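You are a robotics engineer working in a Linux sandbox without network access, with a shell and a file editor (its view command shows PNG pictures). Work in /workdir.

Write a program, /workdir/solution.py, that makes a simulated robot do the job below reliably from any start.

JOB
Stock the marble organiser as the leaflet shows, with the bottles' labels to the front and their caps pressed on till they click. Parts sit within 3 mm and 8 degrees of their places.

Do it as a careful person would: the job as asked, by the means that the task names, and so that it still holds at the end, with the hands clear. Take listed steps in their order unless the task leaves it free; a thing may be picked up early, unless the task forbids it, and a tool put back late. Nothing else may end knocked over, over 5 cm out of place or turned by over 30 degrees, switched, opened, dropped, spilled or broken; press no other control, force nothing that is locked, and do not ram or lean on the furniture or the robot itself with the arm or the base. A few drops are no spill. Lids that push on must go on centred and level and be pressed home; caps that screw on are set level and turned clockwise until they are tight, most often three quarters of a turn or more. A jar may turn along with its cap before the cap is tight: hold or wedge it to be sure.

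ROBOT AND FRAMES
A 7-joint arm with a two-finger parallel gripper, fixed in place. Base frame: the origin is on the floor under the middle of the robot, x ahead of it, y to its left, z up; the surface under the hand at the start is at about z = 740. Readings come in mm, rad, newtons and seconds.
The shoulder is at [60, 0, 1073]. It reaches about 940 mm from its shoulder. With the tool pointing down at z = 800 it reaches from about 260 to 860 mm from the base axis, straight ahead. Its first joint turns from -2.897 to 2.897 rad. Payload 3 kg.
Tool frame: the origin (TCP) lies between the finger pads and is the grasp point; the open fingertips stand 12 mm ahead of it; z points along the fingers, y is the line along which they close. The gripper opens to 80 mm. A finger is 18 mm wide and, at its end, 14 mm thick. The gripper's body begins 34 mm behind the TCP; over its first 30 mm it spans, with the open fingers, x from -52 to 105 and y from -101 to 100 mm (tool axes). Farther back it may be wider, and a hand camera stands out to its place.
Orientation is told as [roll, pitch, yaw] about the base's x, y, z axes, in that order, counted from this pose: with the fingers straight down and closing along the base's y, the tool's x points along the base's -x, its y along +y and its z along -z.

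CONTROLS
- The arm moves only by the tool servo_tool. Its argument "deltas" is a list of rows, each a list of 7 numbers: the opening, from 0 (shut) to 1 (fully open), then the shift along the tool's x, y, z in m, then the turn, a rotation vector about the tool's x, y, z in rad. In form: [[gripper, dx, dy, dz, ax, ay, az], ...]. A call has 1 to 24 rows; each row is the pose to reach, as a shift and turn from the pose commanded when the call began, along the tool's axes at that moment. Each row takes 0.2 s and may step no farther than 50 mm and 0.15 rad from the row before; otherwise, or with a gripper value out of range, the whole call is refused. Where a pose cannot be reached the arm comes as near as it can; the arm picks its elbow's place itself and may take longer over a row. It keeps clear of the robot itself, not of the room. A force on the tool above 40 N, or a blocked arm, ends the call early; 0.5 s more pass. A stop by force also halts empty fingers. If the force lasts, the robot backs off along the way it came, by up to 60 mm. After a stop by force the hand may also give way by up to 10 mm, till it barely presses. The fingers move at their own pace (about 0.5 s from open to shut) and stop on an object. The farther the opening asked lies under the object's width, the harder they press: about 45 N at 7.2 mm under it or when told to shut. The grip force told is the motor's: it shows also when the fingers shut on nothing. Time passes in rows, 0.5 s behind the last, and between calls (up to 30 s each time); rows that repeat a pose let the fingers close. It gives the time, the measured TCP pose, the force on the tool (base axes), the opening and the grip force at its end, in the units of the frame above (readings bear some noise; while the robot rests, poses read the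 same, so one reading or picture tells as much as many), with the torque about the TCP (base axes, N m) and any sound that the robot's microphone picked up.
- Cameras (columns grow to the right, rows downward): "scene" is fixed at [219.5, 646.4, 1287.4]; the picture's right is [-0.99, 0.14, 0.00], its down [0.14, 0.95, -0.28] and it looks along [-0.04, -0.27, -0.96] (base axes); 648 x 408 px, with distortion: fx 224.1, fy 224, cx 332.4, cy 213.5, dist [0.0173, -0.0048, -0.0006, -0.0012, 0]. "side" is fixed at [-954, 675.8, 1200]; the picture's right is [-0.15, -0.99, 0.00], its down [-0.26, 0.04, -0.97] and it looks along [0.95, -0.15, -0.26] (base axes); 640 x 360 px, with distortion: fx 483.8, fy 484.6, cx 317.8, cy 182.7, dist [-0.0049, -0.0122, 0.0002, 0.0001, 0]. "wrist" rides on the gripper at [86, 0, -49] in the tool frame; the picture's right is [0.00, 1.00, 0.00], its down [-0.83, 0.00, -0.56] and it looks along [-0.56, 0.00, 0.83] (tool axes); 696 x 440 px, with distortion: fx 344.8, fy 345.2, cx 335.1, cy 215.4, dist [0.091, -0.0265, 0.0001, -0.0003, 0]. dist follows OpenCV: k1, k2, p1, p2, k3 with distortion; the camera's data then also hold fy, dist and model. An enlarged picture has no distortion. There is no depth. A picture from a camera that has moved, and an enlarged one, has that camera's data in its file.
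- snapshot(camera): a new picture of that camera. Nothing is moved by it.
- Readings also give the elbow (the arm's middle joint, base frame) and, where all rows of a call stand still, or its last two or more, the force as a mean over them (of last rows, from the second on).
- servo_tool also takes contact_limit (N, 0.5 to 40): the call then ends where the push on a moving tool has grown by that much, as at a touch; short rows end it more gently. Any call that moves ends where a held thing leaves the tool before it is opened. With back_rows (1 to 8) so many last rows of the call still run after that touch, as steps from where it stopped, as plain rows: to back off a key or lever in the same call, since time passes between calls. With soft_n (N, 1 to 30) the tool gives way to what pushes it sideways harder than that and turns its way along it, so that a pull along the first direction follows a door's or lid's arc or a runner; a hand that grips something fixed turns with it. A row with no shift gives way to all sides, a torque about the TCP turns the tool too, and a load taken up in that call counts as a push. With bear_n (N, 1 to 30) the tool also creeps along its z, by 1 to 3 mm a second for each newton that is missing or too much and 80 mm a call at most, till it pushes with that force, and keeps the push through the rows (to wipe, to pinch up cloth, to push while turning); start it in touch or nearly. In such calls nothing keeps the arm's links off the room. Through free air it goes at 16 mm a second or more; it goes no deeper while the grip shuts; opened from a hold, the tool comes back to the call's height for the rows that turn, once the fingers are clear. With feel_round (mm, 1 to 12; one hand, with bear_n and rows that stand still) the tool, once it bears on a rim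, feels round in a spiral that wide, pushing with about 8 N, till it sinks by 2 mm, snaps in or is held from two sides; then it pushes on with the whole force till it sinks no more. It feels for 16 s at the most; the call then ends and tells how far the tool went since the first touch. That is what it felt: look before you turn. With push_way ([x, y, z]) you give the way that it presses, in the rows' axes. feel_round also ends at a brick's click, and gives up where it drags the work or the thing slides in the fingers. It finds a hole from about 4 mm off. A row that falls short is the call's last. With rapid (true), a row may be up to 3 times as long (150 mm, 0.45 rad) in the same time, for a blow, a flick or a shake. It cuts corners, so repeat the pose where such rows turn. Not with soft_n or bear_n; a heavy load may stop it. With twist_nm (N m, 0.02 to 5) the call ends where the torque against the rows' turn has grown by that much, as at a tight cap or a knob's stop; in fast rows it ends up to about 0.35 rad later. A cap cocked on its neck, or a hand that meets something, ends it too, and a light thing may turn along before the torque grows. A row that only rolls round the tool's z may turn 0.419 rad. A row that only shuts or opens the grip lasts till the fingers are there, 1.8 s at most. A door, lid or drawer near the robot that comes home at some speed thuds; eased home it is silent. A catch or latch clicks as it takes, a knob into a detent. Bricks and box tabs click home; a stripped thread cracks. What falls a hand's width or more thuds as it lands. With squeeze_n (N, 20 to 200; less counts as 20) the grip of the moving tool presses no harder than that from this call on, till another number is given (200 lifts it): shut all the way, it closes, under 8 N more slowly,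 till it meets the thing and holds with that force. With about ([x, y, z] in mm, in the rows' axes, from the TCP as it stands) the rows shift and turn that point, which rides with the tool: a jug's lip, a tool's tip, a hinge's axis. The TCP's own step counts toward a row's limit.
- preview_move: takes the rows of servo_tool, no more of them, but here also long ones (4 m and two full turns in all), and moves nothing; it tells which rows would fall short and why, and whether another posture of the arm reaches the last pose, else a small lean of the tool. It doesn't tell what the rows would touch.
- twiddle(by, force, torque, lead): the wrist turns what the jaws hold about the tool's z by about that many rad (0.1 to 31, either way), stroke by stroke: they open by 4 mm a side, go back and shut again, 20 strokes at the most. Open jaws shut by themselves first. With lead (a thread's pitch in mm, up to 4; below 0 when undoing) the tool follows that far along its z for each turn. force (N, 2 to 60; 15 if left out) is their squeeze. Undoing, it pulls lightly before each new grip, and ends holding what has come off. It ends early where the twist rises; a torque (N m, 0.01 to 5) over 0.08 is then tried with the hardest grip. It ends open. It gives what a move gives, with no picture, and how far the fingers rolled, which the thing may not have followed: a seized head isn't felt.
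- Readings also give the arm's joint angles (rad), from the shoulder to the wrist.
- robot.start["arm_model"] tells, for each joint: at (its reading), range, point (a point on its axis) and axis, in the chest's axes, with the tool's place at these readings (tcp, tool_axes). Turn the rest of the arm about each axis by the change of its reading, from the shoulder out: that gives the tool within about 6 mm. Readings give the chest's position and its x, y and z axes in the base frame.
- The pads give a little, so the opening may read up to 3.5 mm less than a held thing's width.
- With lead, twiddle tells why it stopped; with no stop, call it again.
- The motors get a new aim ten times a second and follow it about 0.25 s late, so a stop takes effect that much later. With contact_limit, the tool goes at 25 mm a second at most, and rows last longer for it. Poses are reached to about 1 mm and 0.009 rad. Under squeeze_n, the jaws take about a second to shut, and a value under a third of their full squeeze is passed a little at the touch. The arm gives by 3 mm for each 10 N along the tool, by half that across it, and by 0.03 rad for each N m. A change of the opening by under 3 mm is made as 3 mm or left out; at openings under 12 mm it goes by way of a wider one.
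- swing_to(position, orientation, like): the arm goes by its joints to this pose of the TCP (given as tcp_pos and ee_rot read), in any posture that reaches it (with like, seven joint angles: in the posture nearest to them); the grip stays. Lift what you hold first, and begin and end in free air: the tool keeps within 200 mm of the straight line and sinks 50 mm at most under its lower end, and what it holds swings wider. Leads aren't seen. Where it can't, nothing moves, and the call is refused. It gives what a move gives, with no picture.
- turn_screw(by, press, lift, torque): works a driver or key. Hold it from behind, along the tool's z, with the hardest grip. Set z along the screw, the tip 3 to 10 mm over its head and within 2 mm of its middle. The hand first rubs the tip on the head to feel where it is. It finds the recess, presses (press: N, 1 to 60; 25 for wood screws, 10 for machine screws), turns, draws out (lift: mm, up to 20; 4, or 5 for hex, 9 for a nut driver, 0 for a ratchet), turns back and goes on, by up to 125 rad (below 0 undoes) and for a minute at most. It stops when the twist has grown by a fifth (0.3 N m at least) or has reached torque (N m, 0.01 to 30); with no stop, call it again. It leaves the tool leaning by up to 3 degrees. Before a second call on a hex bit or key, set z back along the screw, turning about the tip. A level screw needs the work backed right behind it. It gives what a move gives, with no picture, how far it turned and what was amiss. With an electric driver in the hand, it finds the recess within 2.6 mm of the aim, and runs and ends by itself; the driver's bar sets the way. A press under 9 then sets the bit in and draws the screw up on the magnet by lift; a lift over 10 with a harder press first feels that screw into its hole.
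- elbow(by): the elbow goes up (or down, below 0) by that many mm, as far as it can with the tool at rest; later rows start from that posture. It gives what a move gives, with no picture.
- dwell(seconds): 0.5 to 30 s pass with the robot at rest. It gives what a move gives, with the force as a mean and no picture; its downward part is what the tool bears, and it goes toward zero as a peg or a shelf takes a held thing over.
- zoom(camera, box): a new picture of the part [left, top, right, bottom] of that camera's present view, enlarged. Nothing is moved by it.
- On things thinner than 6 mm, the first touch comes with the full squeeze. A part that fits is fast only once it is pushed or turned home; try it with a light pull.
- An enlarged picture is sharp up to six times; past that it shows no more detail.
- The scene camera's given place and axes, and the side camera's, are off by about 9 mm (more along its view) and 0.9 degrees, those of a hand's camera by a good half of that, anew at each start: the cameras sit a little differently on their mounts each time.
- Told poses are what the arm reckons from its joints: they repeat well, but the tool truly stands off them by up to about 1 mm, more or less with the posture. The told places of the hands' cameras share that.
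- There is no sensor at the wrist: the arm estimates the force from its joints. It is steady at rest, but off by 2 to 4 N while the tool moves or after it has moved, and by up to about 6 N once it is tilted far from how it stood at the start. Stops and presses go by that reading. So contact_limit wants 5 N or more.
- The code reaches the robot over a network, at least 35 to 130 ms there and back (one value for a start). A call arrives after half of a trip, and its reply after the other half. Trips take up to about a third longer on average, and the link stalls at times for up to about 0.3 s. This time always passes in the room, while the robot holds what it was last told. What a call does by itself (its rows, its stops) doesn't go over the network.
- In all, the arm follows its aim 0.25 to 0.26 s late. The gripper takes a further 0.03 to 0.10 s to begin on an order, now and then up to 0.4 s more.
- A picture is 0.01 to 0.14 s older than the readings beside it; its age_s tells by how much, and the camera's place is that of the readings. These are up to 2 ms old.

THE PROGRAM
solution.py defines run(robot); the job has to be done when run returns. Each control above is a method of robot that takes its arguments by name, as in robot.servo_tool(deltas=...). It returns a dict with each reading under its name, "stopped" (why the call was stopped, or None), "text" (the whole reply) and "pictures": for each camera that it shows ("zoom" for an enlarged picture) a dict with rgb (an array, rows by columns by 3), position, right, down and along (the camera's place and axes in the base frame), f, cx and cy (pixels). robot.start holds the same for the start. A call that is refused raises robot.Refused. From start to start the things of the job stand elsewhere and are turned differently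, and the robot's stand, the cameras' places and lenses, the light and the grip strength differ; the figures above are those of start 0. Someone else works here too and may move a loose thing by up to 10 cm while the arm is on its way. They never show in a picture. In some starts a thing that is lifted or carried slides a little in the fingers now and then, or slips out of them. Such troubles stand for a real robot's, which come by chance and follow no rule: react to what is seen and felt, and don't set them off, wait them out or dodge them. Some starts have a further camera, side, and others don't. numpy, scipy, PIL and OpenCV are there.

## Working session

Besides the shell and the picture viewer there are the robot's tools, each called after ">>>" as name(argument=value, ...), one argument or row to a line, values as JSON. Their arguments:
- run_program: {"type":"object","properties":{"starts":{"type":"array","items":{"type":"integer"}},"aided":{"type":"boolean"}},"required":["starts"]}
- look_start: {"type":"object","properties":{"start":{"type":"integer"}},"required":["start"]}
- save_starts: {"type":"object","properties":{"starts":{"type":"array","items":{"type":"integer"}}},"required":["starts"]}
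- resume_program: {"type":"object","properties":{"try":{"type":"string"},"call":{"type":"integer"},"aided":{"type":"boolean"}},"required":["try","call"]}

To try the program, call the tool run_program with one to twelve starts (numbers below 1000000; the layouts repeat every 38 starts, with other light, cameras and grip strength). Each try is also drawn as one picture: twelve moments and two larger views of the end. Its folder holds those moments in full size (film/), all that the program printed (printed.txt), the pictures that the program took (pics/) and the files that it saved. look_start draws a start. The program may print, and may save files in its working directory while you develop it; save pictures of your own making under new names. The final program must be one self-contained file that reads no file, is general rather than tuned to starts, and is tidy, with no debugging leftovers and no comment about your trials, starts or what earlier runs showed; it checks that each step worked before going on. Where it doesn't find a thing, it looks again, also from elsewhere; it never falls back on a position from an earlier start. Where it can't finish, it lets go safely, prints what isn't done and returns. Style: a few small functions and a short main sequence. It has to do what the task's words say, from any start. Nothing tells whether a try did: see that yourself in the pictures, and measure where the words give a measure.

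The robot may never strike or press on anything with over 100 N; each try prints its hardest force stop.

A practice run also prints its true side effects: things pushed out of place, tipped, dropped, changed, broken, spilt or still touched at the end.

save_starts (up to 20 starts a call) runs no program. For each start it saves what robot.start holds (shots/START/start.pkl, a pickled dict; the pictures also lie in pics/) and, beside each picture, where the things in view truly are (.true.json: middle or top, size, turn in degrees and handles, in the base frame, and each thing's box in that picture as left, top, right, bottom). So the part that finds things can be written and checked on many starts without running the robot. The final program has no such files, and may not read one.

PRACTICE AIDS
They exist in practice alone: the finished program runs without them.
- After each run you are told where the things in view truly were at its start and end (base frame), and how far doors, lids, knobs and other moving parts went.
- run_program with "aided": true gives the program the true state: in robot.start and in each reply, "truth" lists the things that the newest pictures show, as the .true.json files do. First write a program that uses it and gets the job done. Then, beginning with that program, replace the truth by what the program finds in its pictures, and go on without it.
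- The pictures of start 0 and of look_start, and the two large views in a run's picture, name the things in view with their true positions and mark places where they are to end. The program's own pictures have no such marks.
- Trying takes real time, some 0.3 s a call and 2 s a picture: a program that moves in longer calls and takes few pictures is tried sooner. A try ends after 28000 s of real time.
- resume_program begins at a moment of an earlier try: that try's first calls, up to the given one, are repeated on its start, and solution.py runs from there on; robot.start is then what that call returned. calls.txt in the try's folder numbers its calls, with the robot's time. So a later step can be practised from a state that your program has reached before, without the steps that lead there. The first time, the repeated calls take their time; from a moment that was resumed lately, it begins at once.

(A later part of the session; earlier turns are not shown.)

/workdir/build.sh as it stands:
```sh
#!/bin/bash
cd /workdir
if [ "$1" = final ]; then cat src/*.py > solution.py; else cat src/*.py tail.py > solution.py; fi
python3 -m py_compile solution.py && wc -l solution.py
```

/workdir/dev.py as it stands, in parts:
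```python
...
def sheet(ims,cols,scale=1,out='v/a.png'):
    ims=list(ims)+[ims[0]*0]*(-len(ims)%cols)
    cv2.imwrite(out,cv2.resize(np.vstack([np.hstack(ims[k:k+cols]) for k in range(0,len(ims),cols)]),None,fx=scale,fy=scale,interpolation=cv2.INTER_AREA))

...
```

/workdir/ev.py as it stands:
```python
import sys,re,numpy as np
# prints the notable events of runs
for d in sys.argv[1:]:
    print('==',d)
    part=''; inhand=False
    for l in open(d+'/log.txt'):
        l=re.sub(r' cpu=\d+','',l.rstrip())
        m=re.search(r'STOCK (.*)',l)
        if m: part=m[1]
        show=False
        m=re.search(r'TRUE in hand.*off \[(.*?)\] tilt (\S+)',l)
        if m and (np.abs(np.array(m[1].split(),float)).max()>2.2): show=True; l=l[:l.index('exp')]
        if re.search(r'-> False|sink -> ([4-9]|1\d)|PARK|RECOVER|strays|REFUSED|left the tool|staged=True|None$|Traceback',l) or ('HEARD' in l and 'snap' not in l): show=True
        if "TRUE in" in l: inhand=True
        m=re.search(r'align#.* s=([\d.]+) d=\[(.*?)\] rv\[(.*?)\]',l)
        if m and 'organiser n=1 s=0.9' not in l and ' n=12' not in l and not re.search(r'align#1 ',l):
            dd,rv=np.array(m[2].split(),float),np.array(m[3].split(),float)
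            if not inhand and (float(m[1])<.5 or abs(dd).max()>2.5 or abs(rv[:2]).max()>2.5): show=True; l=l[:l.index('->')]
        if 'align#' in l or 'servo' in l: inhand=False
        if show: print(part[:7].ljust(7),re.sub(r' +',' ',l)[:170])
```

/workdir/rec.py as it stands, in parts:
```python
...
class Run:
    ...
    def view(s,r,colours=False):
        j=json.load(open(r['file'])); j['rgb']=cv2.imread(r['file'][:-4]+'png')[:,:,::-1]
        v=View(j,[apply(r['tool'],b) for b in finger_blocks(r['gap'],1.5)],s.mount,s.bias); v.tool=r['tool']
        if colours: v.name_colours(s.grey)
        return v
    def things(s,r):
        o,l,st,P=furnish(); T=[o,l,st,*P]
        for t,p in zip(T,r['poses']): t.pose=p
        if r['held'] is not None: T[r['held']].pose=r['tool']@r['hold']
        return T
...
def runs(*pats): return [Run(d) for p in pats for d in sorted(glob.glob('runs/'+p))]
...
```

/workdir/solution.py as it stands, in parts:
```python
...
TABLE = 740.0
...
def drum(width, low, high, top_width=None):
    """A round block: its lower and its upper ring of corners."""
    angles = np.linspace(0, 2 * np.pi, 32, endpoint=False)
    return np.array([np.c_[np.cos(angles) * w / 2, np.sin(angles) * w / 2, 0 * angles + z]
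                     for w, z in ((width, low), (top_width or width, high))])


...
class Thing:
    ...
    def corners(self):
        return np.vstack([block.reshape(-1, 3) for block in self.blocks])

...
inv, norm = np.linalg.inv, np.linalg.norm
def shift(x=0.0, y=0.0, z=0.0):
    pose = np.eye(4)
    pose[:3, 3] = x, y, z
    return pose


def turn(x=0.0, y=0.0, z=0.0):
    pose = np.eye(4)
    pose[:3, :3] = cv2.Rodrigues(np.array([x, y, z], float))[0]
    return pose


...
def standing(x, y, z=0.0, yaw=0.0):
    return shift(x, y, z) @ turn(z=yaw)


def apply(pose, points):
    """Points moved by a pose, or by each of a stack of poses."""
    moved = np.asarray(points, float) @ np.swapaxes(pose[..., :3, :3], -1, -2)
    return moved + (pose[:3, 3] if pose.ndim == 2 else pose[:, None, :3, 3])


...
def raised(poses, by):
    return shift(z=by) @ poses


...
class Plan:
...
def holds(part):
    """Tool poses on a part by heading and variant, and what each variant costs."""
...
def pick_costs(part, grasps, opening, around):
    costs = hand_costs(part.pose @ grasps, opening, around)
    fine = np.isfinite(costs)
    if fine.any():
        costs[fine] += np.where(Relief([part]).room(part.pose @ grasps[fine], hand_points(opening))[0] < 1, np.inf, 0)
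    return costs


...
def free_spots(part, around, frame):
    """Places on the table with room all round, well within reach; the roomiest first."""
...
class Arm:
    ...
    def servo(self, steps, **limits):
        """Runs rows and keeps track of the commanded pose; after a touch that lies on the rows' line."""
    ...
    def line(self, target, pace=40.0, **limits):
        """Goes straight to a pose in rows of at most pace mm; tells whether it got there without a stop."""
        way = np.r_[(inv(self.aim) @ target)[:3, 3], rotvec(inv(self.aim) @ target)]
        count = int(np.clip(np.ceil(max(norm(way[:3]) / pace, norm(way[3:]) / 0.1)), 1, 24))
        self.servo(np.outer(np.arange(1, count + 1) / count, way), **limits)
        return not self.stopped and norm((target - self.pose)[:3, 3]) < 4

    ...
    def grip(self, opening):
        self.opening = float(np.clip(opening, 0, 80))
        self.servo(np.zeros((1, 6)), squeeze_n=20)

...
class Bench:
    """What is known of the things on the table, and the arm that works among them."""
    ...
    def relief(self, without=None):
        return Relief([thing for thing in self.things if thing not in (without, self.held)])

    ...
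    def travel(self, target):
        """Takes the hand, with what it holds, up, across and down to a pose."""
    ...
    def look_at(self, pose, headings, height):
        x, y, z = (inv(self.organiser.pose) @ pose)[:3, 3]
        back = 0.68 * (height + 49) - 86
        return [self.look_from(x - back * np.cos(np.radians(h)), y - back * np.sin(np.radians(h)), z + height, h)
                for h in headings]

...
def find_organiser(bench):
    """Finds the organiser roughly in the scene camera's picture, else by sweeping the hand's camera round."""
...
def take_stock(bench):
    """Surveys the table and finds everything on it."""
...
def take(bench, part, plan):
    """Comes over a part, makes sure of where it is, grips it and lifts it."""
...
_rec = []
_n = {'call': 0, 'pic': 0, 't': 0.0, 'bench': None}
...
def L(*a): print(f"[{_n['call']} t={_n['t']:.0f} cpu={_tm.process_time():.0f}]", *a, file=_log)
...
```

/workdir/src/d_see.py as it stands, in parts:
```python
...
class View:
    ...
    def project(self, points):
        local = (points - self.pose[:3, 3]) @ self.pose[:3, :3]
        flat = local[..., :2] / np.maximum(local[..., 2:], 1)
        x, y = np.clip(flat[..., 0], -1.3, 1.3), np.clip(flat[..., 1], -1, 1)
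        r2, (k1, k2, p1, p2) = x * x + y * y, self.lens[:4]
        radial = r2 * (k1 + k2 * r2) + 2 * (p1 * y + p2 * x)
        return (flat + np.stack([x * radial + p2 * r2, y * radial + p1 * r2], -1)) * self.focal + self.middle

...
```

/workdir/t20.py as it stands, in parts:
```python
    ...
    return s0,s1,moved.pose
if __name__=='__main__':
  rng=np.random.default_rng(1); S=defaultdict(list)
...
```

View /workdir/v/a.png

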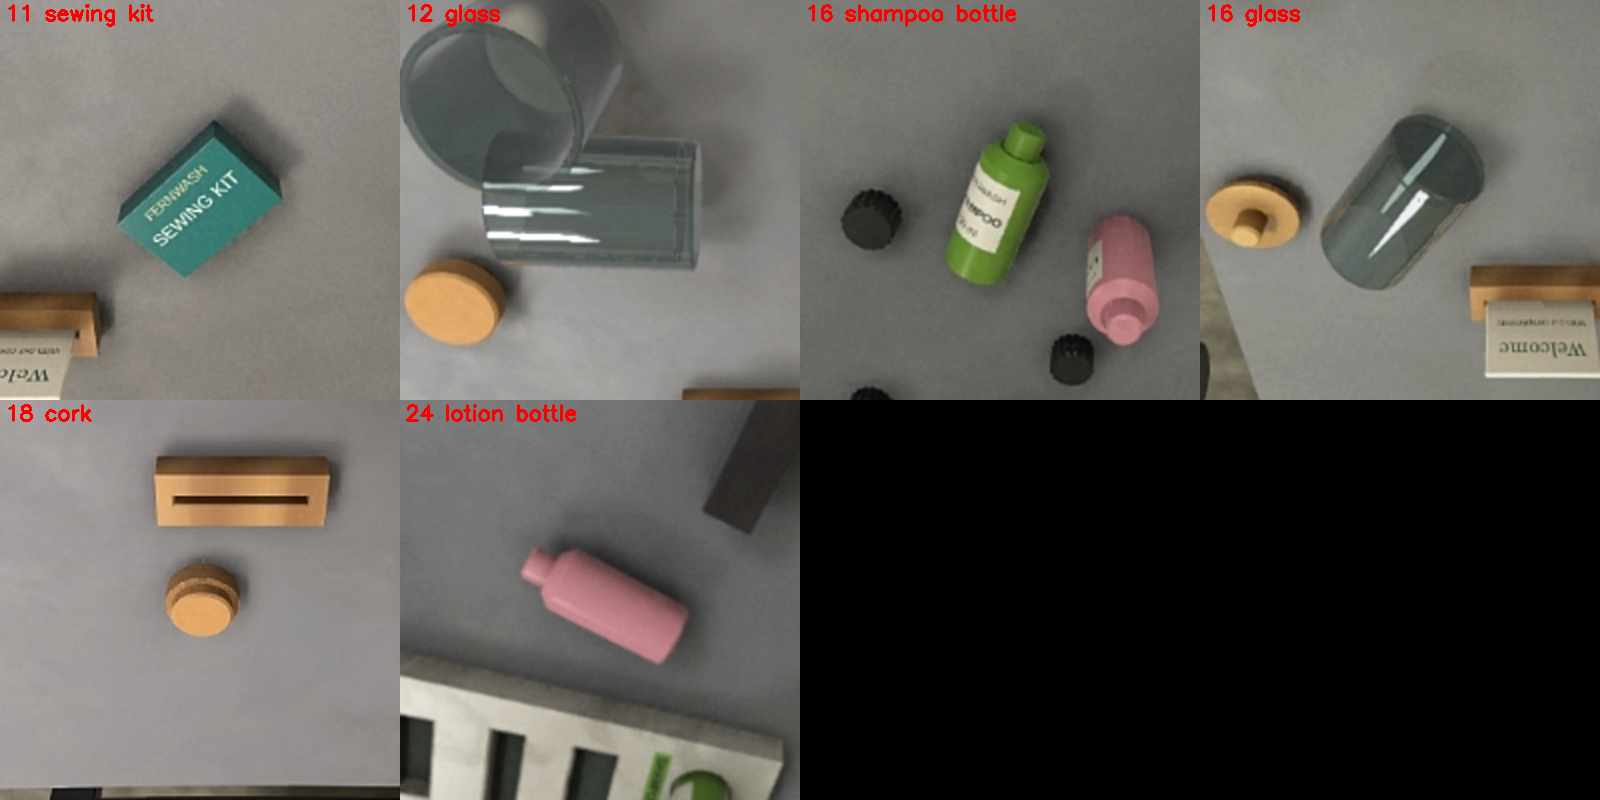

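```bash
cd /workdir; cat > drop1.py <<'E'

def _harness(robot):
    bench = Bench(robot); arm = bench.arm
    find_organiser(bench); take_stock(bench)
    rng = np.random.default_rng(int(abs(bench.organiser.pose[0, 3] * 1000)) % 9973)
    for k in rng.permutation(len(bench.parts)):
        part = bench.parts[k]; _n['part'] = 3 + k
        if part.pose is None: continue
        try:
            poses, costs = holds(part); c = pick_costs(part, poses, part.grip[0] + 16, bench.relief(part)) + costs
            if c.min() > 6: continue
            g = poses[np.unravel_index(c.argmin(), c.shape)]
            take(bench, part, Plan(g, part.grip[0] + 16, g, None))
            spots = list(islice(free_spots(part, bench.relief(), bench.organiser.pose), 1))
            at = spots[0] if spots and rng.random() < 0.75 else apply(bench.organiser.pose, [rng.uniform(-150, 150), rng.uniform(-80, 80), 18])
            up = arm.aim.copy(); up[:3, 3] = at + [0, 0, rng.uniform(105, 150)]
            bench.travel(up)
            arm.line(arm.aim @ turn(x=rng.uniform(-.5, .5), y=rng.uniform(-.8, .3)))
            arm.opening = 80; arm.servo(np.outer([1, 2, 3], [*rng.uniform(-12, 12, 2), 0, 0, 0, 0]))
            bench.held = None; part.pose = None
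            robot.dwell(seconds=3)
            L('DROPPED', part.name, at)
            bench.look_at(shift(*at[:2], TABLE), (0, 90, 180, 270), 230)
            seen = [t for r in _rec[-4:] for t in (r['truth']['things'] if isinstance(r['truth'], dict) else r['truth'])
                    if abs(t['size'][0] - np.ptp(part.corners[:, 0])) < 1.5 and (not part.labelled or part.name.split()[0] in t['name'])
                    and norm(np.array(t['centre'][:2]) - at[:2]) < 150]
            if seen: at = np.array(min(seen, key=lambda t: norm(np.array(t['centre'][:2]) - at[:2]))['centre'])
            bench.look_at(shift(*at[:2], TABLE + 15), (45, 135, 225, 315), 130)
            for r in _rec[-8:]: r['dropped'] = k + 3
            b = replace(part, blocks=[drum(2 * abs(part.corners).max(), 0, 55)], name='heap', marks=None, grip=()); b.pose = standing(*at[:2], TABLE)
            part.heap = b; bench.things.append(b)
        except Mishap as m:
            L('MISHAP', m); bench.held = None; arm.grip(80); arm.line(raised(arm.aim, 80))
        for r in _rec: r['poses'] = r['poses'][:22]
_run = _harness
E
./build.sh; cat drop1.py >> solution.py; python3 - <<'E'
from rec import *
R=Run('runs/018_start12')
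last=None
for r in R.rec:
    if r['call']<463: continue
    tr=r['truth']; tr=tr['things'] if isinstance(tr,dict) else tr
    for x in tr:
        if 'glass' in x['name'] and x['tilt']>30 and x['centre']!=last: last=x['centre']; print(r['call'],last,x['yaw'],end=' | ')
E
python3 ev.py runs/018_start{13,17,19,26,29,30,35} | grep -v "^cap.*cap n=1\|choose" | cut -c1-150 | head -50
```

```text
1217 solution.py
468 [628.0, 86.0, 766.0] 133.0 | 507 [632.0, 86.0, 767.0] 134.0 | 896 [693.0, 3.0, 767.0] -40.0 | == runs/018_start13
glass   [261 t=423] PARK
== runs/018_start17
cap     [147 t=260] RECOVER cap
cap     [158 t=277] strays -> ['cap']
cap     [158 t=277] strays -> ['cap']
cap     [158 t=277] strays -> ['cap']
cap     [158 t=277] strays -> ['cap']
cap     [200 t=345] sink -> 7.851871513903999
cap     [223 t=394] sits -> False
cap     [223 t=394] in_place -> False
bath ge [233 t=406] TRUE in hand small bath gel bottle off [0.4 0.4 3.3] tilt 0 yaw -45.0 
comb    [342 t=571] PARK
== runs/018_start19
        [26 t=52] spot -> cap 0.45 None
== runs/018_start26
glass   [236 t=392] align#52 glass n=1 s=0.48 d=[ 0. -0.1 -0.1] rv[ 0. 0. -0.] 
dental  [278 t=457] PARK
comb    [322 t=528] PARK
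== runs/018_start29
cap     [149 t=269] RECOVER cap
cap     [160 t=286] strays -> ['cap']
cap     [160 t=286] strays -> ['cap']
cap     [160 t=286] strays -> ['cap']
cap     [160 t=286] strays -> ['cap']
cork    [467 t=797] PARK
== runs/018_start30
glass   [255 t=429] align#56 glass n=1 s=0.63 d=[1.3 2.8 0.4] rv[ 0. 0. -0.] 
glass   [257 t=433] align#57 glass n=2 s=0.51 d=[-1.6 -2.9 0.1] rv[ 0. 0. -0.] 
glass   [259 t=436] PARK
dental  [302 t=508] PARK
dental  [324 t=546] servo 5 [245.3 704.8 818.8] [0. 0. 0.2] F [ 1.6 1.6 -0.8] gap 0.0 0.1 STOP stopped in row 4: the held thing left the tool; the com
dental  [324 t=546] RECOVER dental kit
comb    [364 t=615] PARK
== runs/018_start35
cap     [157 t=276] sink -> 7.8071477334522115
dental  [284 t=472] PARK
cotton  [414 t=683] PARK
cork    [504 t=822] align#98 cork n=1 s=0.06 d=[-4.1 1.1 0.2] rv[0. 0. 0.] 
cork    [504 t=822] RECOVER cork
cork    [515 t=838] strays -> ['cork']
cork    [515 t=838] strays -> ['cork']
cork    [515 t=838] strays -> ['cork']
cork    [515 t=838] strays -> ['cork']
```

>>> run_program(
  starts=[1,2,4,5,20,21],
  aided=true,
)

```text
start 1: the program ran to its end; ended at 898 s after 463 calls; force stops 0; side effects: hk conditioner cap on the floor; picture: runs/019_start1/film.png
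truly, at the start (base frame, mm): small shampoo bottle middle [199.0, 529.0, 774.0], turned 157.0 degrees; small conditioner bottle middle [366.0, 624.0, 774.0], turned -99.0 degrees; small bath gel bottle middle [132.0, 700.0, 774.0], turned 148.0 degrees; small lotion bottle middle [186.0, 593.0, 774.0], turned 21.0 degrees; dental kit carton middle [218.0, 366.0, 757.0], turned -37.0 degrees; comb carton middle [325.0, 734.0, 760.0], turned 61.0 degrees; shower cap carton middle [786.0, 344.0, 766.0], turned -114.0 degrees; sewing kit carton middle [849.0, 112.0, 762.0], turned 179.0 degrees; smoked glass middle [621.0, 470.0, 779.0], turned -65.0 degrees; smoked glass middle [706.0, 384.0, 779.0], turned 87.0 degrees; cotton pad jar middle [551.0, 96.0, 762.0], turned -70.0 degrees; bamboo lid middle [735.0, -62.0, 752.0], turned -138.0 degrees; bath salts jar middle [639.0, 147.0, 767.0], turned 156.0 degrees; cork stopper middle [367.0, 196.0, 750.0], turned 94.0 degrees; welcome card middle [739.0, 67.0, 772.0], turned 45.0 degrees; black bottle cap middle [51.0, 582.0, 748.0], turned -30.0 degrees
truly, at the end (base frame, mm): small shampoo bottle middle [270.0, 632.0, 754.0], turned 111.0 degrees; small conditioner bottle middle [315.0, 610.0, 754.0], turned -72.0 degrees; small bath gel bottle middle [125.0, 737.0, 754.0], turned -122.0 degrees; small lotion bottle middle [395.0, 448.0, 765.0], turned 45.0 degrees; dental kit carton middle [379.0, 326.0, 768.0], turned -34.0 degrees; comb carton middle [15.0, 695.0, 747.0], turned 64.0 degrees; shower cap carton middle [786.0, 344.0, 766.0], turned -114.0 degrees; sewing kit carton middle [579.0, 50.0, 749.0], turned 172.0 degrees; smoked glass middle [564.0, 533.0, 779.0], turned -65.0 degrees; smoked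 glass middle [706.0, 384.0, 779.0], turned 87.0 degrees; cotton pad jar middle [652.0, 155.0, 765.0], turned -57.0 degrees; bamboo lid middle [776.0, -107.0, 752.0], turned -139.0 degrees; bath salts jar middle [628.0, 229.0, 761.0], turned -158.0 degrees; cork stopper middle [502.0, 425.0, 770.0], turned -92.0 degrees; welcome card middle [256.0, 390.0, 752.0], turned -46.0 degrees; black bottle cap middle [51.0, 582.0, 748.0], turned -30.0 degrees
calls 463 sim 898.3 cpu 60

start 2: the program ran to its end; ended at 1007 s after 519 calls; force stops 0; side effects: none; picture: runs/019_start2/film.png
truly, at the start (base frame, mm): small shampoo bottle middle [505.0, 225.0, 774.0], turned -76.0 degrees; small conditioner bottle middle [481.0, 157.0, 774.0], turned 148.0 degrees; small bath gel bottle middle [413.0, 329.0, 774.0], turned -100.0 degrees; small lotion bottle middle [413.0, 258.0, 774.0], turned -52.0 degrees; dental kit carton middle [716.0, 212.0, 757.0], turned -119.0 degrees; comb carton middle [595.0, 261.0, 760.0], turned 89.0 degrees; shower cap carton middle [635.0, -361.0, 766.0], turned 8.0 degrees; sewing kit carton middle [400.0, -327.0, 762.0], turned -115.0 degrees; smoked glass middle [595.0, -279.0, 779.0], turned -101.0 degrees; smoked glass middle [601.0, -486.0, 779.0], turned 61.0 degrees; cotton pad jar middle [370.0, -432.0, 762.0], turned 57.0 degrees; bamboo lid middle [516.0, -320.0, 752.0], turned 100.0 degrees; bath salts jar middle [456.0, -525.0, 767.0], turned 176.0 degrees; cork stopper middle [321.0, -205.0, 750.0], turned 151.0 degrees; welcome card middle [470.0, -475.0, 772.0], turned 0.0 degrees; black bottle cap middle [477.0, 388.0, 748.0], turned -62.0 degrees
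truly, at the end (base frame, mm): small shampoo bottle middle [461.0, 197.0, 754.0], turned -52.0 degrees; small conditioner bottle middle [532.0, 508.0, 754.0], turned -148.0 degrees; small bath gel bottle middle [387.0, -176.0, 792.0], turned -97.0 degrees; small lotion bottle middle [559.0, 324.0, 754.0], turned -124.0 degrees; dental kit carton middle [703.0, 197.0, 757.0], turned -120.0 degrees; comb carton middle [488.0, 31.0, 765.0], turned 89.0 degrees; shower cap carton middle [637.0, -329.0, 749.0], turned -5.0 degrees; sewing kit carton middle [371.0, -380.0, 762.0], turned -119.0 degrees; smoked glass middle [710.0, -350.0, 767.0], turned -168.0 degrees; smoked glass middle [612.0, -444.0, 779.0], turned 58.0 degrees; cotton pad jar middle [454.0, -125.0, 780.0], turned 57.0 degrees; bamboo lid middle [516.0, -320.0, 752.0], turned 100.0 degrees; bath salts jar middle [405.0, -541.0, 761.0], turned -72.0 degrees; cork stopper middle [684.0, -294.0, 750.0], turned -137.0 degrees; welcome card middle [387.0, -661.0, 741.0], turned 30.0 degrees; black bottle cap middle [556.0, -85.0, 766.0], turned -19.0 degrees
calls 519 sim 1007.4 cpu 64

start 4: the program ran to its end; ended at 840 s after 430 calls; force stops 0; side effects: none; picture: runs/019_start4/film.png
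truly, at the start (base frame, mm): small shampoo bottle middle [178.0, 425.0, 774.0], turned 0.0 degrees; small conditioner bottle middle [277.0, 623.0, 774.0], turned -109.0 degrees; small bath gel bottle middle [47.0, 682.0, 774.0], turned -35.0 degrees; small lotion bottle middle [92.0, 632.0, 774.0], turned -14.0 degrees; dental kit carton middle [172.0, 651.0, 757.0], turned 131.0 degrees; comb carton middle [358.0, 820.0, 760.0], turned -120.0 degrees; shower cap carton middle [735.0, 364.0, 766.0], turned 151.0 degrees; sewing kit carton middle [598.0, 212.0, 762.0], turned 26.0 degrees; smoked glass middle [485.0, 178.0, 779.0], turned 139.0 degrees; smoked glass middle [822.0, 313.0, 779.0], turned 148.0 degrees; cotton pad jar middle [595.0, 437.0, 762.0], turned -44.0 degrees; bamboo lid middle [746.0, 191.0, 752.0], turned -155.0 degrees; bath salts jar middle [657.0, 320.0, 767.0], turned -145.0 degrees; cork stopper middle [614.0, 115.0, 750.0], turned 82.0 degrees; welcome card middle [704.0, 103.0, 772.0], turned 45.0 degrees; black bottle cap middle [0.0, 588.0, 748.0], turned -23.0 degrees
truly, at the end (base frame, mm): small shampoo bottle middle [281.0, 260.0, 754.0], turned -40.0 degrees; small conditioner bottle middle [252.0, 560.0, 754.0], turned 164.0 degrees; small bath gel bottle middle [36.0, 635.0, 754.0], turned 14.0 degrees; small lotion bottle middle [92.0, 632.0, 774.0], turned -14.0 degrees; dental kit carton middle [290.0, 491.0, 773.0], turned 147.0 degrees; comb carton middle [194.0, 772.0, 760.0], turned -120.0 degrees; shower cap carton middle [649.0, -88.0, 749.0], turned 123.0 degrees; sewing kit carton middle [298.0, 444.0, 779.0], turned 62.0 degrees; smoked glass middle [515.0, 105.0, 767.0], turned -133.0 degrees; smoked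 glass middle [718.0, 247.0, 779.0], turned 145.0 degrees; cotton pad jar middle [489.0, 321.0, 780.0], turned -61.0 degrees; bamboo lid middle [812.0, 182.0, 752.0], turned -155.0 degrees; bath salts jar middle [657.0, 320.0, 767.0], turned -145.0 degrees; cork stopper middle [393.0, 187.0, 750.0], turned 141.0 degrees; welcome card middle [794.0, 57.0, 768.0], turned 45.0 degrees; black bottle cap middle [0.0, 588.0, 748.0], turned -23.0 degrees
calls 430 sim 839.5 cpu 55

start 5: the program ran to its end; ended at 1058 s after 539 calls; force stops 0; side effects: none; picture: runs/019_start5/film.png
truly, at the start (base frame, mm): small shampoo bottle middle [226.0, 566.0, 774.0], turned -10.0 degrees; small conditioner bottle middle [322.0, 578.0, 774.0], turned -126.0 degrees; small bath gel bottle middle [124.0, 714.0, 774.0], turned -35.0 degrees; small lotion bottle middle [143.0, 600.0, 774.0], turned 11.0 degrees; dental kit carton middle [251.0, 694.0, 757.0], turned 146.0 degrees; comb carton middle [396.0, 740.0, 760.0], turned 89.0 degrees; shower cap carton middle [523.0, 134.0, 766.0], turned 155.0 degrees; sewing kit carton middle [667.0, 383.0, 762.0], turned -147.0 degrees; smoked glass middle [750.0, 276.0, 779.0], turned -31.0 degrees; smoked glass middle [890.0, 245.0, 779.0], turned -126.0 degrees; cotton pad jar middle [702.0, 134.0, 762.0], turned -46.0 degrees; bamboo lid middle [614.0, 63.0, 752.0], turned -62.0 degrees; bath salts jar middle [665.0, -6.0, 767.0], turned 75.0 degrees; cork stopper middle [570.0, 189.0, 750.0], turned -49.0 degrees; welcome card middle [739.0, 67.0, 772.0], turned 45.0 degrees; black bottle cap middle [83.0, 505.0, 748.0], turned -78.0 degrees
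truly, at the end (base frame, mm): small shampoo bottle middle [54.0, 504.0, 754.0], turned -18.0 degrees; small conditioner bottle middle [260.0, 567.0, 754.0], turned -45.0 degrees; small bath gel bottle middle [358.0, 609.0, 754.0], turned -25.0 degrees; small lotion bottle middle [-19.0, 696.0, 754.0], turned 51.0 degrees; dental kit carton middle [560.0, 366.0, 779.0], turned 123.0 degrees; comb carton middle [500.0, 416.0, 765.0], turned 107.0 degrees; shower cap carton middle [691.0, 170.0, 749.0], turned 127.0 degrees; sewing kit carton middle [384.0, 440.0, 767.0], turned -159.0 degrees; smoked glass middle [373.0, 343.0, 795.0], turned -24.0 degrees; smoked glass middle [471.0, 357.0, 804.0], turned -123.0 degrees; cotton pad jar middle [555.0, 273.0, 780.0], turned -43.0 degrees; bamboo lid middle [565.0, 10.0, 752.0], turned -62.0 degrees; bath salts jar middle [744.0, -54.0, 761.0], turned 92.0 degrees; cork stopper middle [591.0, 104.0, 750.0], turned -150.0 degrees; welcome card middle [482.0, 265.0, 759.0], turned -33.0 degrees; black bottle cap middle [134.0, 636.0, 748.0], turned 8.0 degrees
calls 539 sim 1057.4 cpu 65

start 20: the program ran to its end; ended at 962 s after 477 calls; force stops 0; side effects: hk lotion cap on the floor; picture: runs/019_start20/film.png
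truly, at the start (base frame, mm): small shampoo bottle middle [217.0, 365.0, 774.0], turned -3.0 degrees; small conditioner bottle middle [325.0, 419.0, 774.0], turned -102.0 degrees; small bath gel bottle middle [250.0, 687.0, 774.0], turned -59.0 degrees; small lotion bottle middle [320.0, 509.0, 774.0], turned 21.0 degrees; dental kit carton middle [169.0, 553.0, 757.0], turned 127.0 degrees; comb carton middle [456.0, 597.0, 760.0], turned -180.0 degrees; shower cap carton middle [376.0, 213.0, 766.0], turned -106.0 degrees; sewing kit carton middle [658.0, -60.0, 762.0], turned 89.0 degrees; smoked glass middle [717.0, 96.0, 779.0], turned 107.0 degrees; smoked glass middle [733.0, 350.0, 779.0], turned 94.0 degrees; cotton pad jar middle [546.0, 57.0, 762.0], turned -155.0 degrees; bamboo lid middle [810.0, -107.0, 752.0], turned 179.0 degrees; bath salts jar middle [757.0, 221.0, 767.0], turned 165.0 degrees; cork stopper middle [902.0, 86.0, 750.0], turned 32.0 degrees; welcome card middle [810.0, -4.0, 772.0], turned 45.0 degrees; black bottle cap middle [126.0, 440.0, 748.0], turned -51.0 degrees
truly, at the end (base frame, mm): small shampoo bottle middle [184.0, 434.0, 754.0], turned -31.0 degrees; small conditioner bottle middle [325.0, 419.0, 774.0], turned -102.0 degrees; small bath gel bottle middle [169.0, 683.0, 754.0], turned -57.0 degrees; small lotion bottle middle [504.0, 217.0, 769.0], turned 10.0 degrees; dental kit carton middle [48.0, 611.0, 750.0], turned 122.0 degrees; comb carton middle [468.0, 600.0, 747.0], turned -176.0 degrees; shower cap carton middle [282.0, 421.0, 749.0], turned -110.0 degrees; sewing kit carton middle [650.0, -78.0, 762.0], turned 93.0 degrees; smoked glass middle [690.0, -12.0, 767.0], turned 163.0 degrees; smoked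 glass middle [744.0, 282.0, 767.0], turned -107.0 degrees; cotton pad jar middle [395.0, 334.0, 780.0], turned -159.0 degrees; bamboo lid middle [762.0, -225.0, 752.0], turned 178.0 degrees; bath salts jar middle [808.0, 92.0, 761.0], turned -144.0 degrees; cork stopper middle [509.0, 343.0, 767.0], turned 115.0 degrees; welcome card middle [739.0, 225.0, 750.0], turned -89.0 degrees; black bottle cap middle [126.0, 440.0, 748.0], turned -51.0 degrees
calls 477 sim 962.0 cpu 59

start 21: the program ran to its end; ended at 804 s after 413 calls; force stops 0; side effects: none; picture: runs/019_start21/film.png
truly, at the start (base frame, mm): small shampoo bottle middle [145.0, 545.0, 774.0], turned -23.0 degrees; small conditioner bottle middle [204.0, 558.0, 774.0], turned 58.0 degrees; small bath gel bottle middle [35.0, 698.0, 774.0], turned -54.0 degrees; small lotion bottle middle [102.0, 612.0, 774.0], turned 49.0 degrees; dental kit carton middle [262.0, 667.0, 757.0], turned -18.0 degrees; comb carton middle [344.0, 799.0, 760.0], turned -108.0 degrees; shower cap carton middle [526.0, 479.0, 766.0], turned -34.0 degrees; sewing kit carton middle [645.0, 328.0, 762.0], turned 162.0 degrees; smoked glass middle [679.0, 236.0, 779.0], turned -117.0 degrees; smoked glass middle [542.0, 155.0, 779.0], turned 51.0 degrees; cotton pad jar middle [780.0, 254.0, 762.0], turned -35.0 degrees; bamboo lid middle [411.0, 122.0, 752.0], turned 137.0 degrees; bath salts jar middle [724.0, -9.0, 767.0], turned -176.0 degrees; cork stopper middle [635.0, 172.0, 750.0], turned -157.0 degrees; welcome card middle [668.0, 67.0, 772.0], turned 45.0 degrees; black bottle cap middle [-27.0, 559.0, 748.0], turned -57.0 degrees
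truly, at the end (base frame, mm): 
calls 413 sim 804.2 cpu 52
```

```bash
cd /workdir; cat > t25.py <<'E'
from rec import *
def TR(r):
    tr=r['truth'] or (); return tr['things'] if isinstance(tr,dict) else tr
def cases():
    for R in runs('019_*'):
        L=[r for r in R.rec if 'dropped' in r]
        for i in range(0,len(L),8):
            G=L[i:i+8]; k=G[0]['dropped']; t=R.things(G[0])[k]; c=np.mean([r['tool'][:2,3] for r in G[4:]],0)
            seen=[x for r in G for x in TR(r) if abs(x['size'][0]-np.ptp(t.corners[:,0]))<1.5 and (not t.labelled or t.name.split()[0] in x['name']) and norm(x['centre'][:2]-c)<60]
            yield R,G,k,(seen[-1] if seen else None),c
def crop(v,p,mm,px=260):
    c=v.project(np.array(p,float)); h=int(345*mm/((p-v.pose[:3,3])@v.pose[:3,2])); im=cv2.copyMakeBorder(np.uint8(np.clip(v.image[:,:,::-1]**(1/2.2)*1.25,0,1)*255),400,400,400,400,0)
    c=c.clip(0,[695,439]).astype(int)+400
    return cv2.resize(im[c[1]-h:c[1]+h,c[0]-h:c[0]+h],(px,px),interpolation=cv2.INTER_CUBIC)
if __name__=='__main__':
    ks=eval(sys.argv[1]); mm=int(sys.argv[2]); which=eval(sys.argv[3]); ims=[]
    for R,G,k,x,c in cases():
        if k in ks and (x is None or x['tilt']>int(sys.argv[4])):
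            for j in which:
                im=crop(R.view(G[j]),x['centre'] if x else [*c,750],mm); cv2.putText(im,f"{R.start} k{k} t{x and x['tilt']}",(3,16),0,.55,(0,0,255),2); ims.append(im)
    sheet(ims[:24],6 if len(which)!=4 else 4)
E
python3 t25.py "(11,12)" 58 "(4,5,6,7)" 20; python3 - <<'E'
from t25 import *
from collections import defaultdict
D=defaultdict(list)
for R,G,k,x,c in cases(): D[R.things(G[0])[k].name].append(x and (x['tilt'],int(x['centre'][2]-740)))
for n,v in D.items(): print(n,v)
E
```

```text
cork [None, (180, 10), (146, 27), None, (0, 10), (0, 10)]
cap [(0, 8), None, None, None, None, (0, 26), None, (0, 8), (0, 8), None, None, (0, 8), None, (180, 8), None, None]
conditioner bottle [(90, 14), (90, 14), (90, 14), (90, 14)]
lotion bottle [(90, 32), (90, 14), (73, 29), (90, 14)]
shampoo bottle [(90, 14), (90, 14), None, None, (90, 14)]
card [(103, 29), (90, 1), (69, 11), None, (0, 28), (0, 40)]
dental kit [(90, 28), (0, 17), (90, 10), None, (90, 33), (21, 59)]
bath salts jar [(90, 21), (90, 21), (90, 21), (0, 27), (90, 21)]
cotton pad jar [(90, 25), (0, 40), (0, 40), (0, 40), (0, 40)]
sewing kit [(90, 9), (0, 22), None, (90, 39), (0, 40)]
bamboo lid [(0, 12), (0, 12), (142, 14), (0, 12)]
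comb [(90, 7), (90, 25), (90, 7), (90, 7), (0, 20), (0, 38)]
bath gel bottle [(90, 14), (0, 52), (90, 14), (90, 14), (90, 14)]
glass [(90, 27), (0, 39), (90, 27), (90, 27), (0, 57), None, (90, 27), (0, 39), (0, 57), (34, 55)]
shower cap [(90, 9), None, (90, 9), (90, 9)]
```

View /workdir/v/a.png

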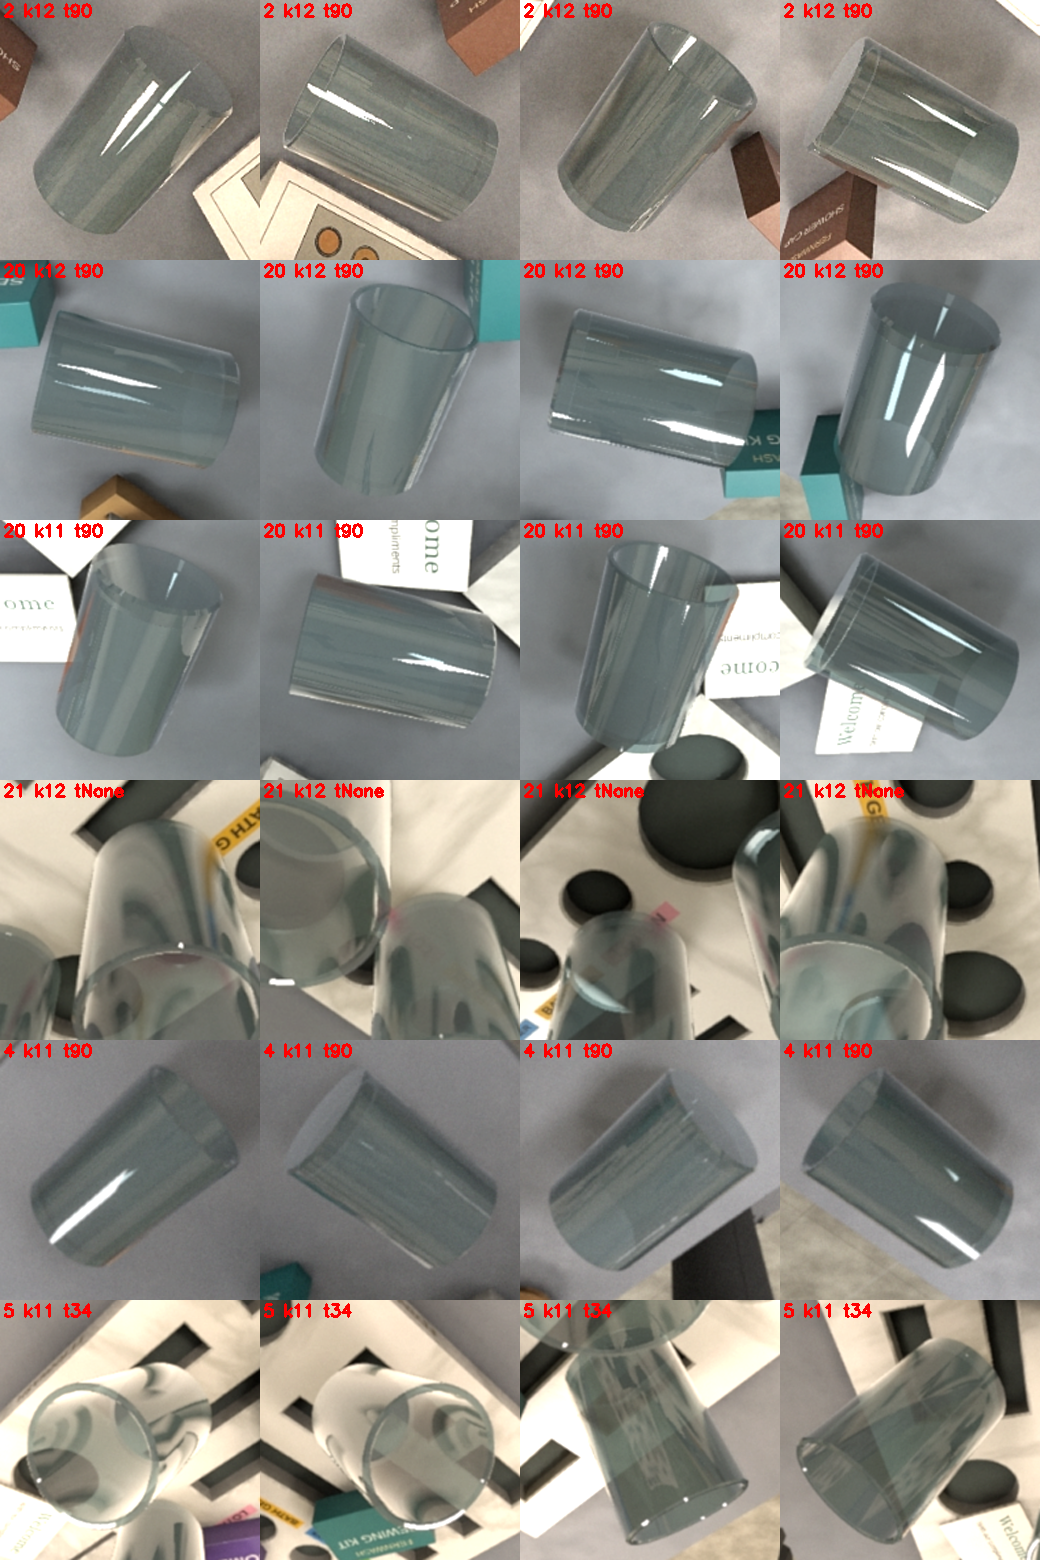

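```bash
cd /workdir && ls && cat build.sh && wc -l src/* && cat src/a_head* src/b_data* src/c_geom*
```

```text
__pycache__
build.sh
col1.py
col2.py
dev.py
drop1.py
ev.py
geo.py
hand.pkl
hand.py
lg.sh
lib0.py
mont.py
org0.py
org1.pkl
org1.py
org2.pkl
org2.py
pics
rec.py
recal.pkl
runs
shots
solution.py
src
start0
survey_collector.py
t1.py
t10.py
t11.py
t12.py
t13.py
t14.py
t15.py
t16.py
t17.py
t18.py
t19.py
t2.py
t20.py
t21.py
t22.py
t23.py
t24.py
t25.py
t3.py
t4.py
t5.py
t6.py
t6b.py
t7.py
t8.py
t9.py
tail.py
tile.py
truth.py
v
#!/bin/bash
cd /workdir
if [ "$1" = final ]; then cat src/*.py > solution.py; else cat src/*.py tail.py > solution.py; fi
python3 -m py_compile solution.py && wc -l solution.py
   13 src/a_head.py
  121 src/b_data.py
   58 src/c_geom.py
  296 src/d_see.py
  138 src/e_kin.py
   81 src/f_plan.py
   63 src/g_arm.py
  357 src/h_job.py
 1127 total
"""Stocks the marble organiser: finds each part with the wrist camera, sets it in its recess, checks it.

Lengths are in mm and angles in rad. Poses are 4 x 4 matrices in the base frame. The organiser's frame
lies on the table under its middle, with x to the right and y to the back as seen from its front.
"""
from dataclasses import dataclass, replace
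from itertools import islice, product

import cv2
import numpy as np
from scipy.ndimage import gaussian_filter1d, uniform_filter1d
from scipy.spatial.transform import Rotation



# ---------------------------------------------------------------- the things

TABLE = 740.0
SLAB, RIM, FLOOR = 18.0, 16.8, 6.0
LABEL = np.radians(124)

# Ranges of hue (degrees), saturation and brightness, the last two as logarithms against the table's grey.
COLOURS = {
    'green': (95, 135, 0.22, 9, -9, 9), 'yellow': (67, 90, 0.40, 9, -9, 9), 'wood': (47, 67, 0.28, 0.9, -9, 9),
    'orange': (15, 47, 0.48, 9, -9, 9), 'brown': (12, 44, 0.13, 0.48, -9, 0.1), 'pink': (-25, 8, 0.23, 9, -9, 9),
    'purple': (-90, -40, 0.14, 9, -9, 9), 'navy': (-140, -110, 0.11, 9, -9, 0), 'blue': (-168, -140, 0.25, 9, -9, 9),
    'teal': (160, 192, 0.19, 9, -9, 9), 'black': (0, 360, 0, 0.12, -9, -0.45),
    'smoke': (135, 210, 0.045, 0.19, -0.9, 0.1), 'white': (30, 90, 0.05, 0.28, -0.25, 9)}


def drum(width, low, high, top_width=None):
    """A round block: its lower and its upper ring of corners."""
    angles = np.linspace(0, 2 * np.pi, 32, endpoint=False)
    return np.array([np.c_[np.cos(angles) * w / 2, np.sin(angles) * w / 2, 0 * angles + z]
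                     for w, z in ((width, low), (top_width or width, high))])


def box(length, width, low, high, x=0.0, y=0.0):
    corners = np.array([[1, -1], [1, 1], [-1, 1], [-1, -1]]) * [length / 2, width / 2] + [x, y]
    return np.array([np.c_[corners, [z] * 4] for z in (low, high)])


def arc(width, z, span=2 * np.pi):
    """Points on an arc about -y, with the arc's direction and the outward normal at each."""
    angles = np.linspace(-span / 2, span / 2, int(span * width / 5))
    out = np.c_[np.sin(angles), -np.cos(angles), 0 * angles]
    return np.array([out * width / 2 + [0, 0, z], np.cross([0, 0, 1], out), out])


def label_edges():
    sides = [arc(28.2, z, LABEL)[:, [0, -1]] for z in np.arange(19, 48, 1.5)]
    for side in sides:
        side[1] = 0, 0, 1
    return np.hstack([arc(28.2, 18, LABEL), arc(28.2, 48, LABEL), *sides])


def mouth_edge(width, z):
    edge = arc(width, z)
    edge[2] = 0, 0, 1
    return edge


@dataclass(eq=False)
class Thing:
    """Convex blocks from the bottom up, in a frame at the middle of the foot; a printed front faces -y."""
    name: str
    colour: str
    blocks: list
    grip: tuple = ()        # width between the fingers, then heights of the grasp point, the best first
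    place: tuple = ()       # of the foot, in the frame of the host
    host: 'Thing' = None
    lean: float = 0.0       # towards the front as it is set in, to keep the hand off the bottles
    marks: np.ndarray = None    # further edges on its faces
    pose: np.ndarray = None

    @property
    def round(self):
        return self.blocks[0].shape[1] > 4

    @property
    def labelled(self):
        return self.name.endswith('bottle')

    @property
    def corners(self):
        return np.vstack([block.reshape(-1, 3) for block in self.blocks])

    @property
    def height(self):
        return self.corners[:, 2].max()

    @property
    def closure(self):
        return self.host is not None and self.host.host is not None

    @property
    def goal(self):
        return self.host.pose @ shift(*self.place)


def stock_list(organiser):
    """The parts in the leaflet's order."""
    def part(name, colour, blocks, grip, x, y, lean=0.0, marks=None):
        return Thing(name, colour, blocks, grip, (x, y, FLOOR), organiser, lean, marks)

    bottle, label = [drum(28, 1.5, 53), drum(28, 53, 55.5, 15.5), drum(14, 55.5, 67)], label_edges()
    bottles = [part(name + ' bottle', colour, bottle, (28, 42, 48), x, 72, marks=label) for name, colour, x in (
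        ('shampoo', 'green', -140), ('conditioner', 'blue', -92), ('bath gel', 'yellow', -44), ('lotion', 'pink', 4))]
    caps = [Thing('cap', 'black', [drum(21.6, 0.6, 15.4)], (21, 15, 18), (0, 0, 58), host) for host in bottles]
    glasses = [part('glass', 'smoke', [drum(53.9, 0.8, 77)], (54, 64, 72), x, 66, marks=mouth_edge(48, 77.3))
               for x in (62, 132)]
    flats = [part('dental kit', 'black', [box(149.6, 19.6, 0.3, 34)], (20, 30, 36), -76, 16, 0.12),
             part('comb', 'purple', [box(149.6, 13.6, 0.3, 40)], (14, 34, 41), -76, -26, 0.07),
             part('shower cap', 'brown', [box(51.6, 17.6, 0.3, 51.8)], (18, 40, 48), -122, -70),
             part('sewing kit', 'teal', [box(63.6, 17.6, 0.3, 43.8)], (18, 34, 42), -38, -70),
             part('card', 'white', [box(64, 3, 0, 55.7)], (3, 46, 52), 98, 4)]
    jars = [part('cotton pad jar', 'navy', [drum(50, 1, 43.2)], (50, 32, 40), 54, -56, marks=mouth_edge(45.2, 43.8)),
            part('bath salts jar', 'orange', [drum(42, 1, 53.2)], (42, 40, 48), 130, -60, marks=mouth_edge(37.3, 53.8))]
    lids = [Thing('bamboo lid', 'wood', [drum(49.8, 7.5, 10.8), drum(15.8, 10.8, 24)], (15, 25, 28), (0, 0, 37), jars[0]),
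            Thing('cork', 'wood', [drum(40.6, 8.4, 19.8)], (41, 22, 25), (0, 0, 46), jars[1])]
    return bottles + caps + glasses + flats + jars + lids


def furnish():
    """The organiser, the leaflet, the card's stand and the parts, all still without a pose."""
    organiser = Thing('organiser', 'white', [box(344, 212, SLAB, SLAB)])
    parts = stock_list(organiser)
    for part in parts:
        if not part.closure:
            length, width = np.ptp(part.corners, axis=0)[:2].round() + 2
            rim = drum(width, RIM, RIM) if part.round else box(length, width, RIM, RIM)
            organiser.blocks.append(rim + [*part.place[:2], 0])
    leaflet = Thing('leaflet', 'white', [np.array([box(405, 170, 3, 3, y=85)[0], box(405, 4, 275, 275, y=168)[0]])])
    return organiser, leaflet, Thing('stand', 'wood', [box(85, 31, 0, 14)]), parts


# ---------------------------------------------------------------- poses

DOWN = np.diag([-1.0, 1, -1, 1])
inv, norm = np.linalg.inv, np.linalg.norm


def shift(x=0.0, y=0.0, z=0.0):
    pose = np.eye(4)
    pose[:3, 3] = x, y, z
    return pose


def turn(x=0.0, y=0.0, z=0.0):
    pose = np.eye(4)
    pose[:3, :3] = cv2.Rodrigues(np.array([x, y, z], float))[0]
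    return pose


def nudge(step):
    """Pose from three shifts and a rotation vector."""
    return shift(*step[:3]) @ turn(*step[3:])


def standing(x, y, z=0.0, yaw=0.0):
    return shift(x, y, z) @ turn(z=yaw)


def apply(pose, points):
    """Points moved by a pose, or by each of a stack of poses."""
    moved = np.asarray(points, float) @ np.swapaxes(pose[..., :3, :3], -1, -2)
    return moved + (pose[:3, 3] if pose.ndim == 2 else pose[:, None, :3, 3])


def rotvec(pose):
    return Rotation.from_matrix(pose[..., :3, :3]).as_rotvec()


def yaw_of(pose):
    return np.arctan2(pose[1, 0] - pose[0, 1], pose[0, 0] + pose[1, 1])


def tilt_of(pose):
    return np.arccos(np.clip(pose[..., 2, 2], -1, 1))


def wrap(angle, middle=0.0):
    return (angle - middle + np.pi) % (2 * np.pi) - np.pi + middle


def unit(vectors):
    return vectors / (norm(vectors, axis=-1, keepdims=True) + 1e-9)


def apart(a, b):
    """Level distance between two poses."""
    return norm(a[:2, 3] - b[:2, 3])
```

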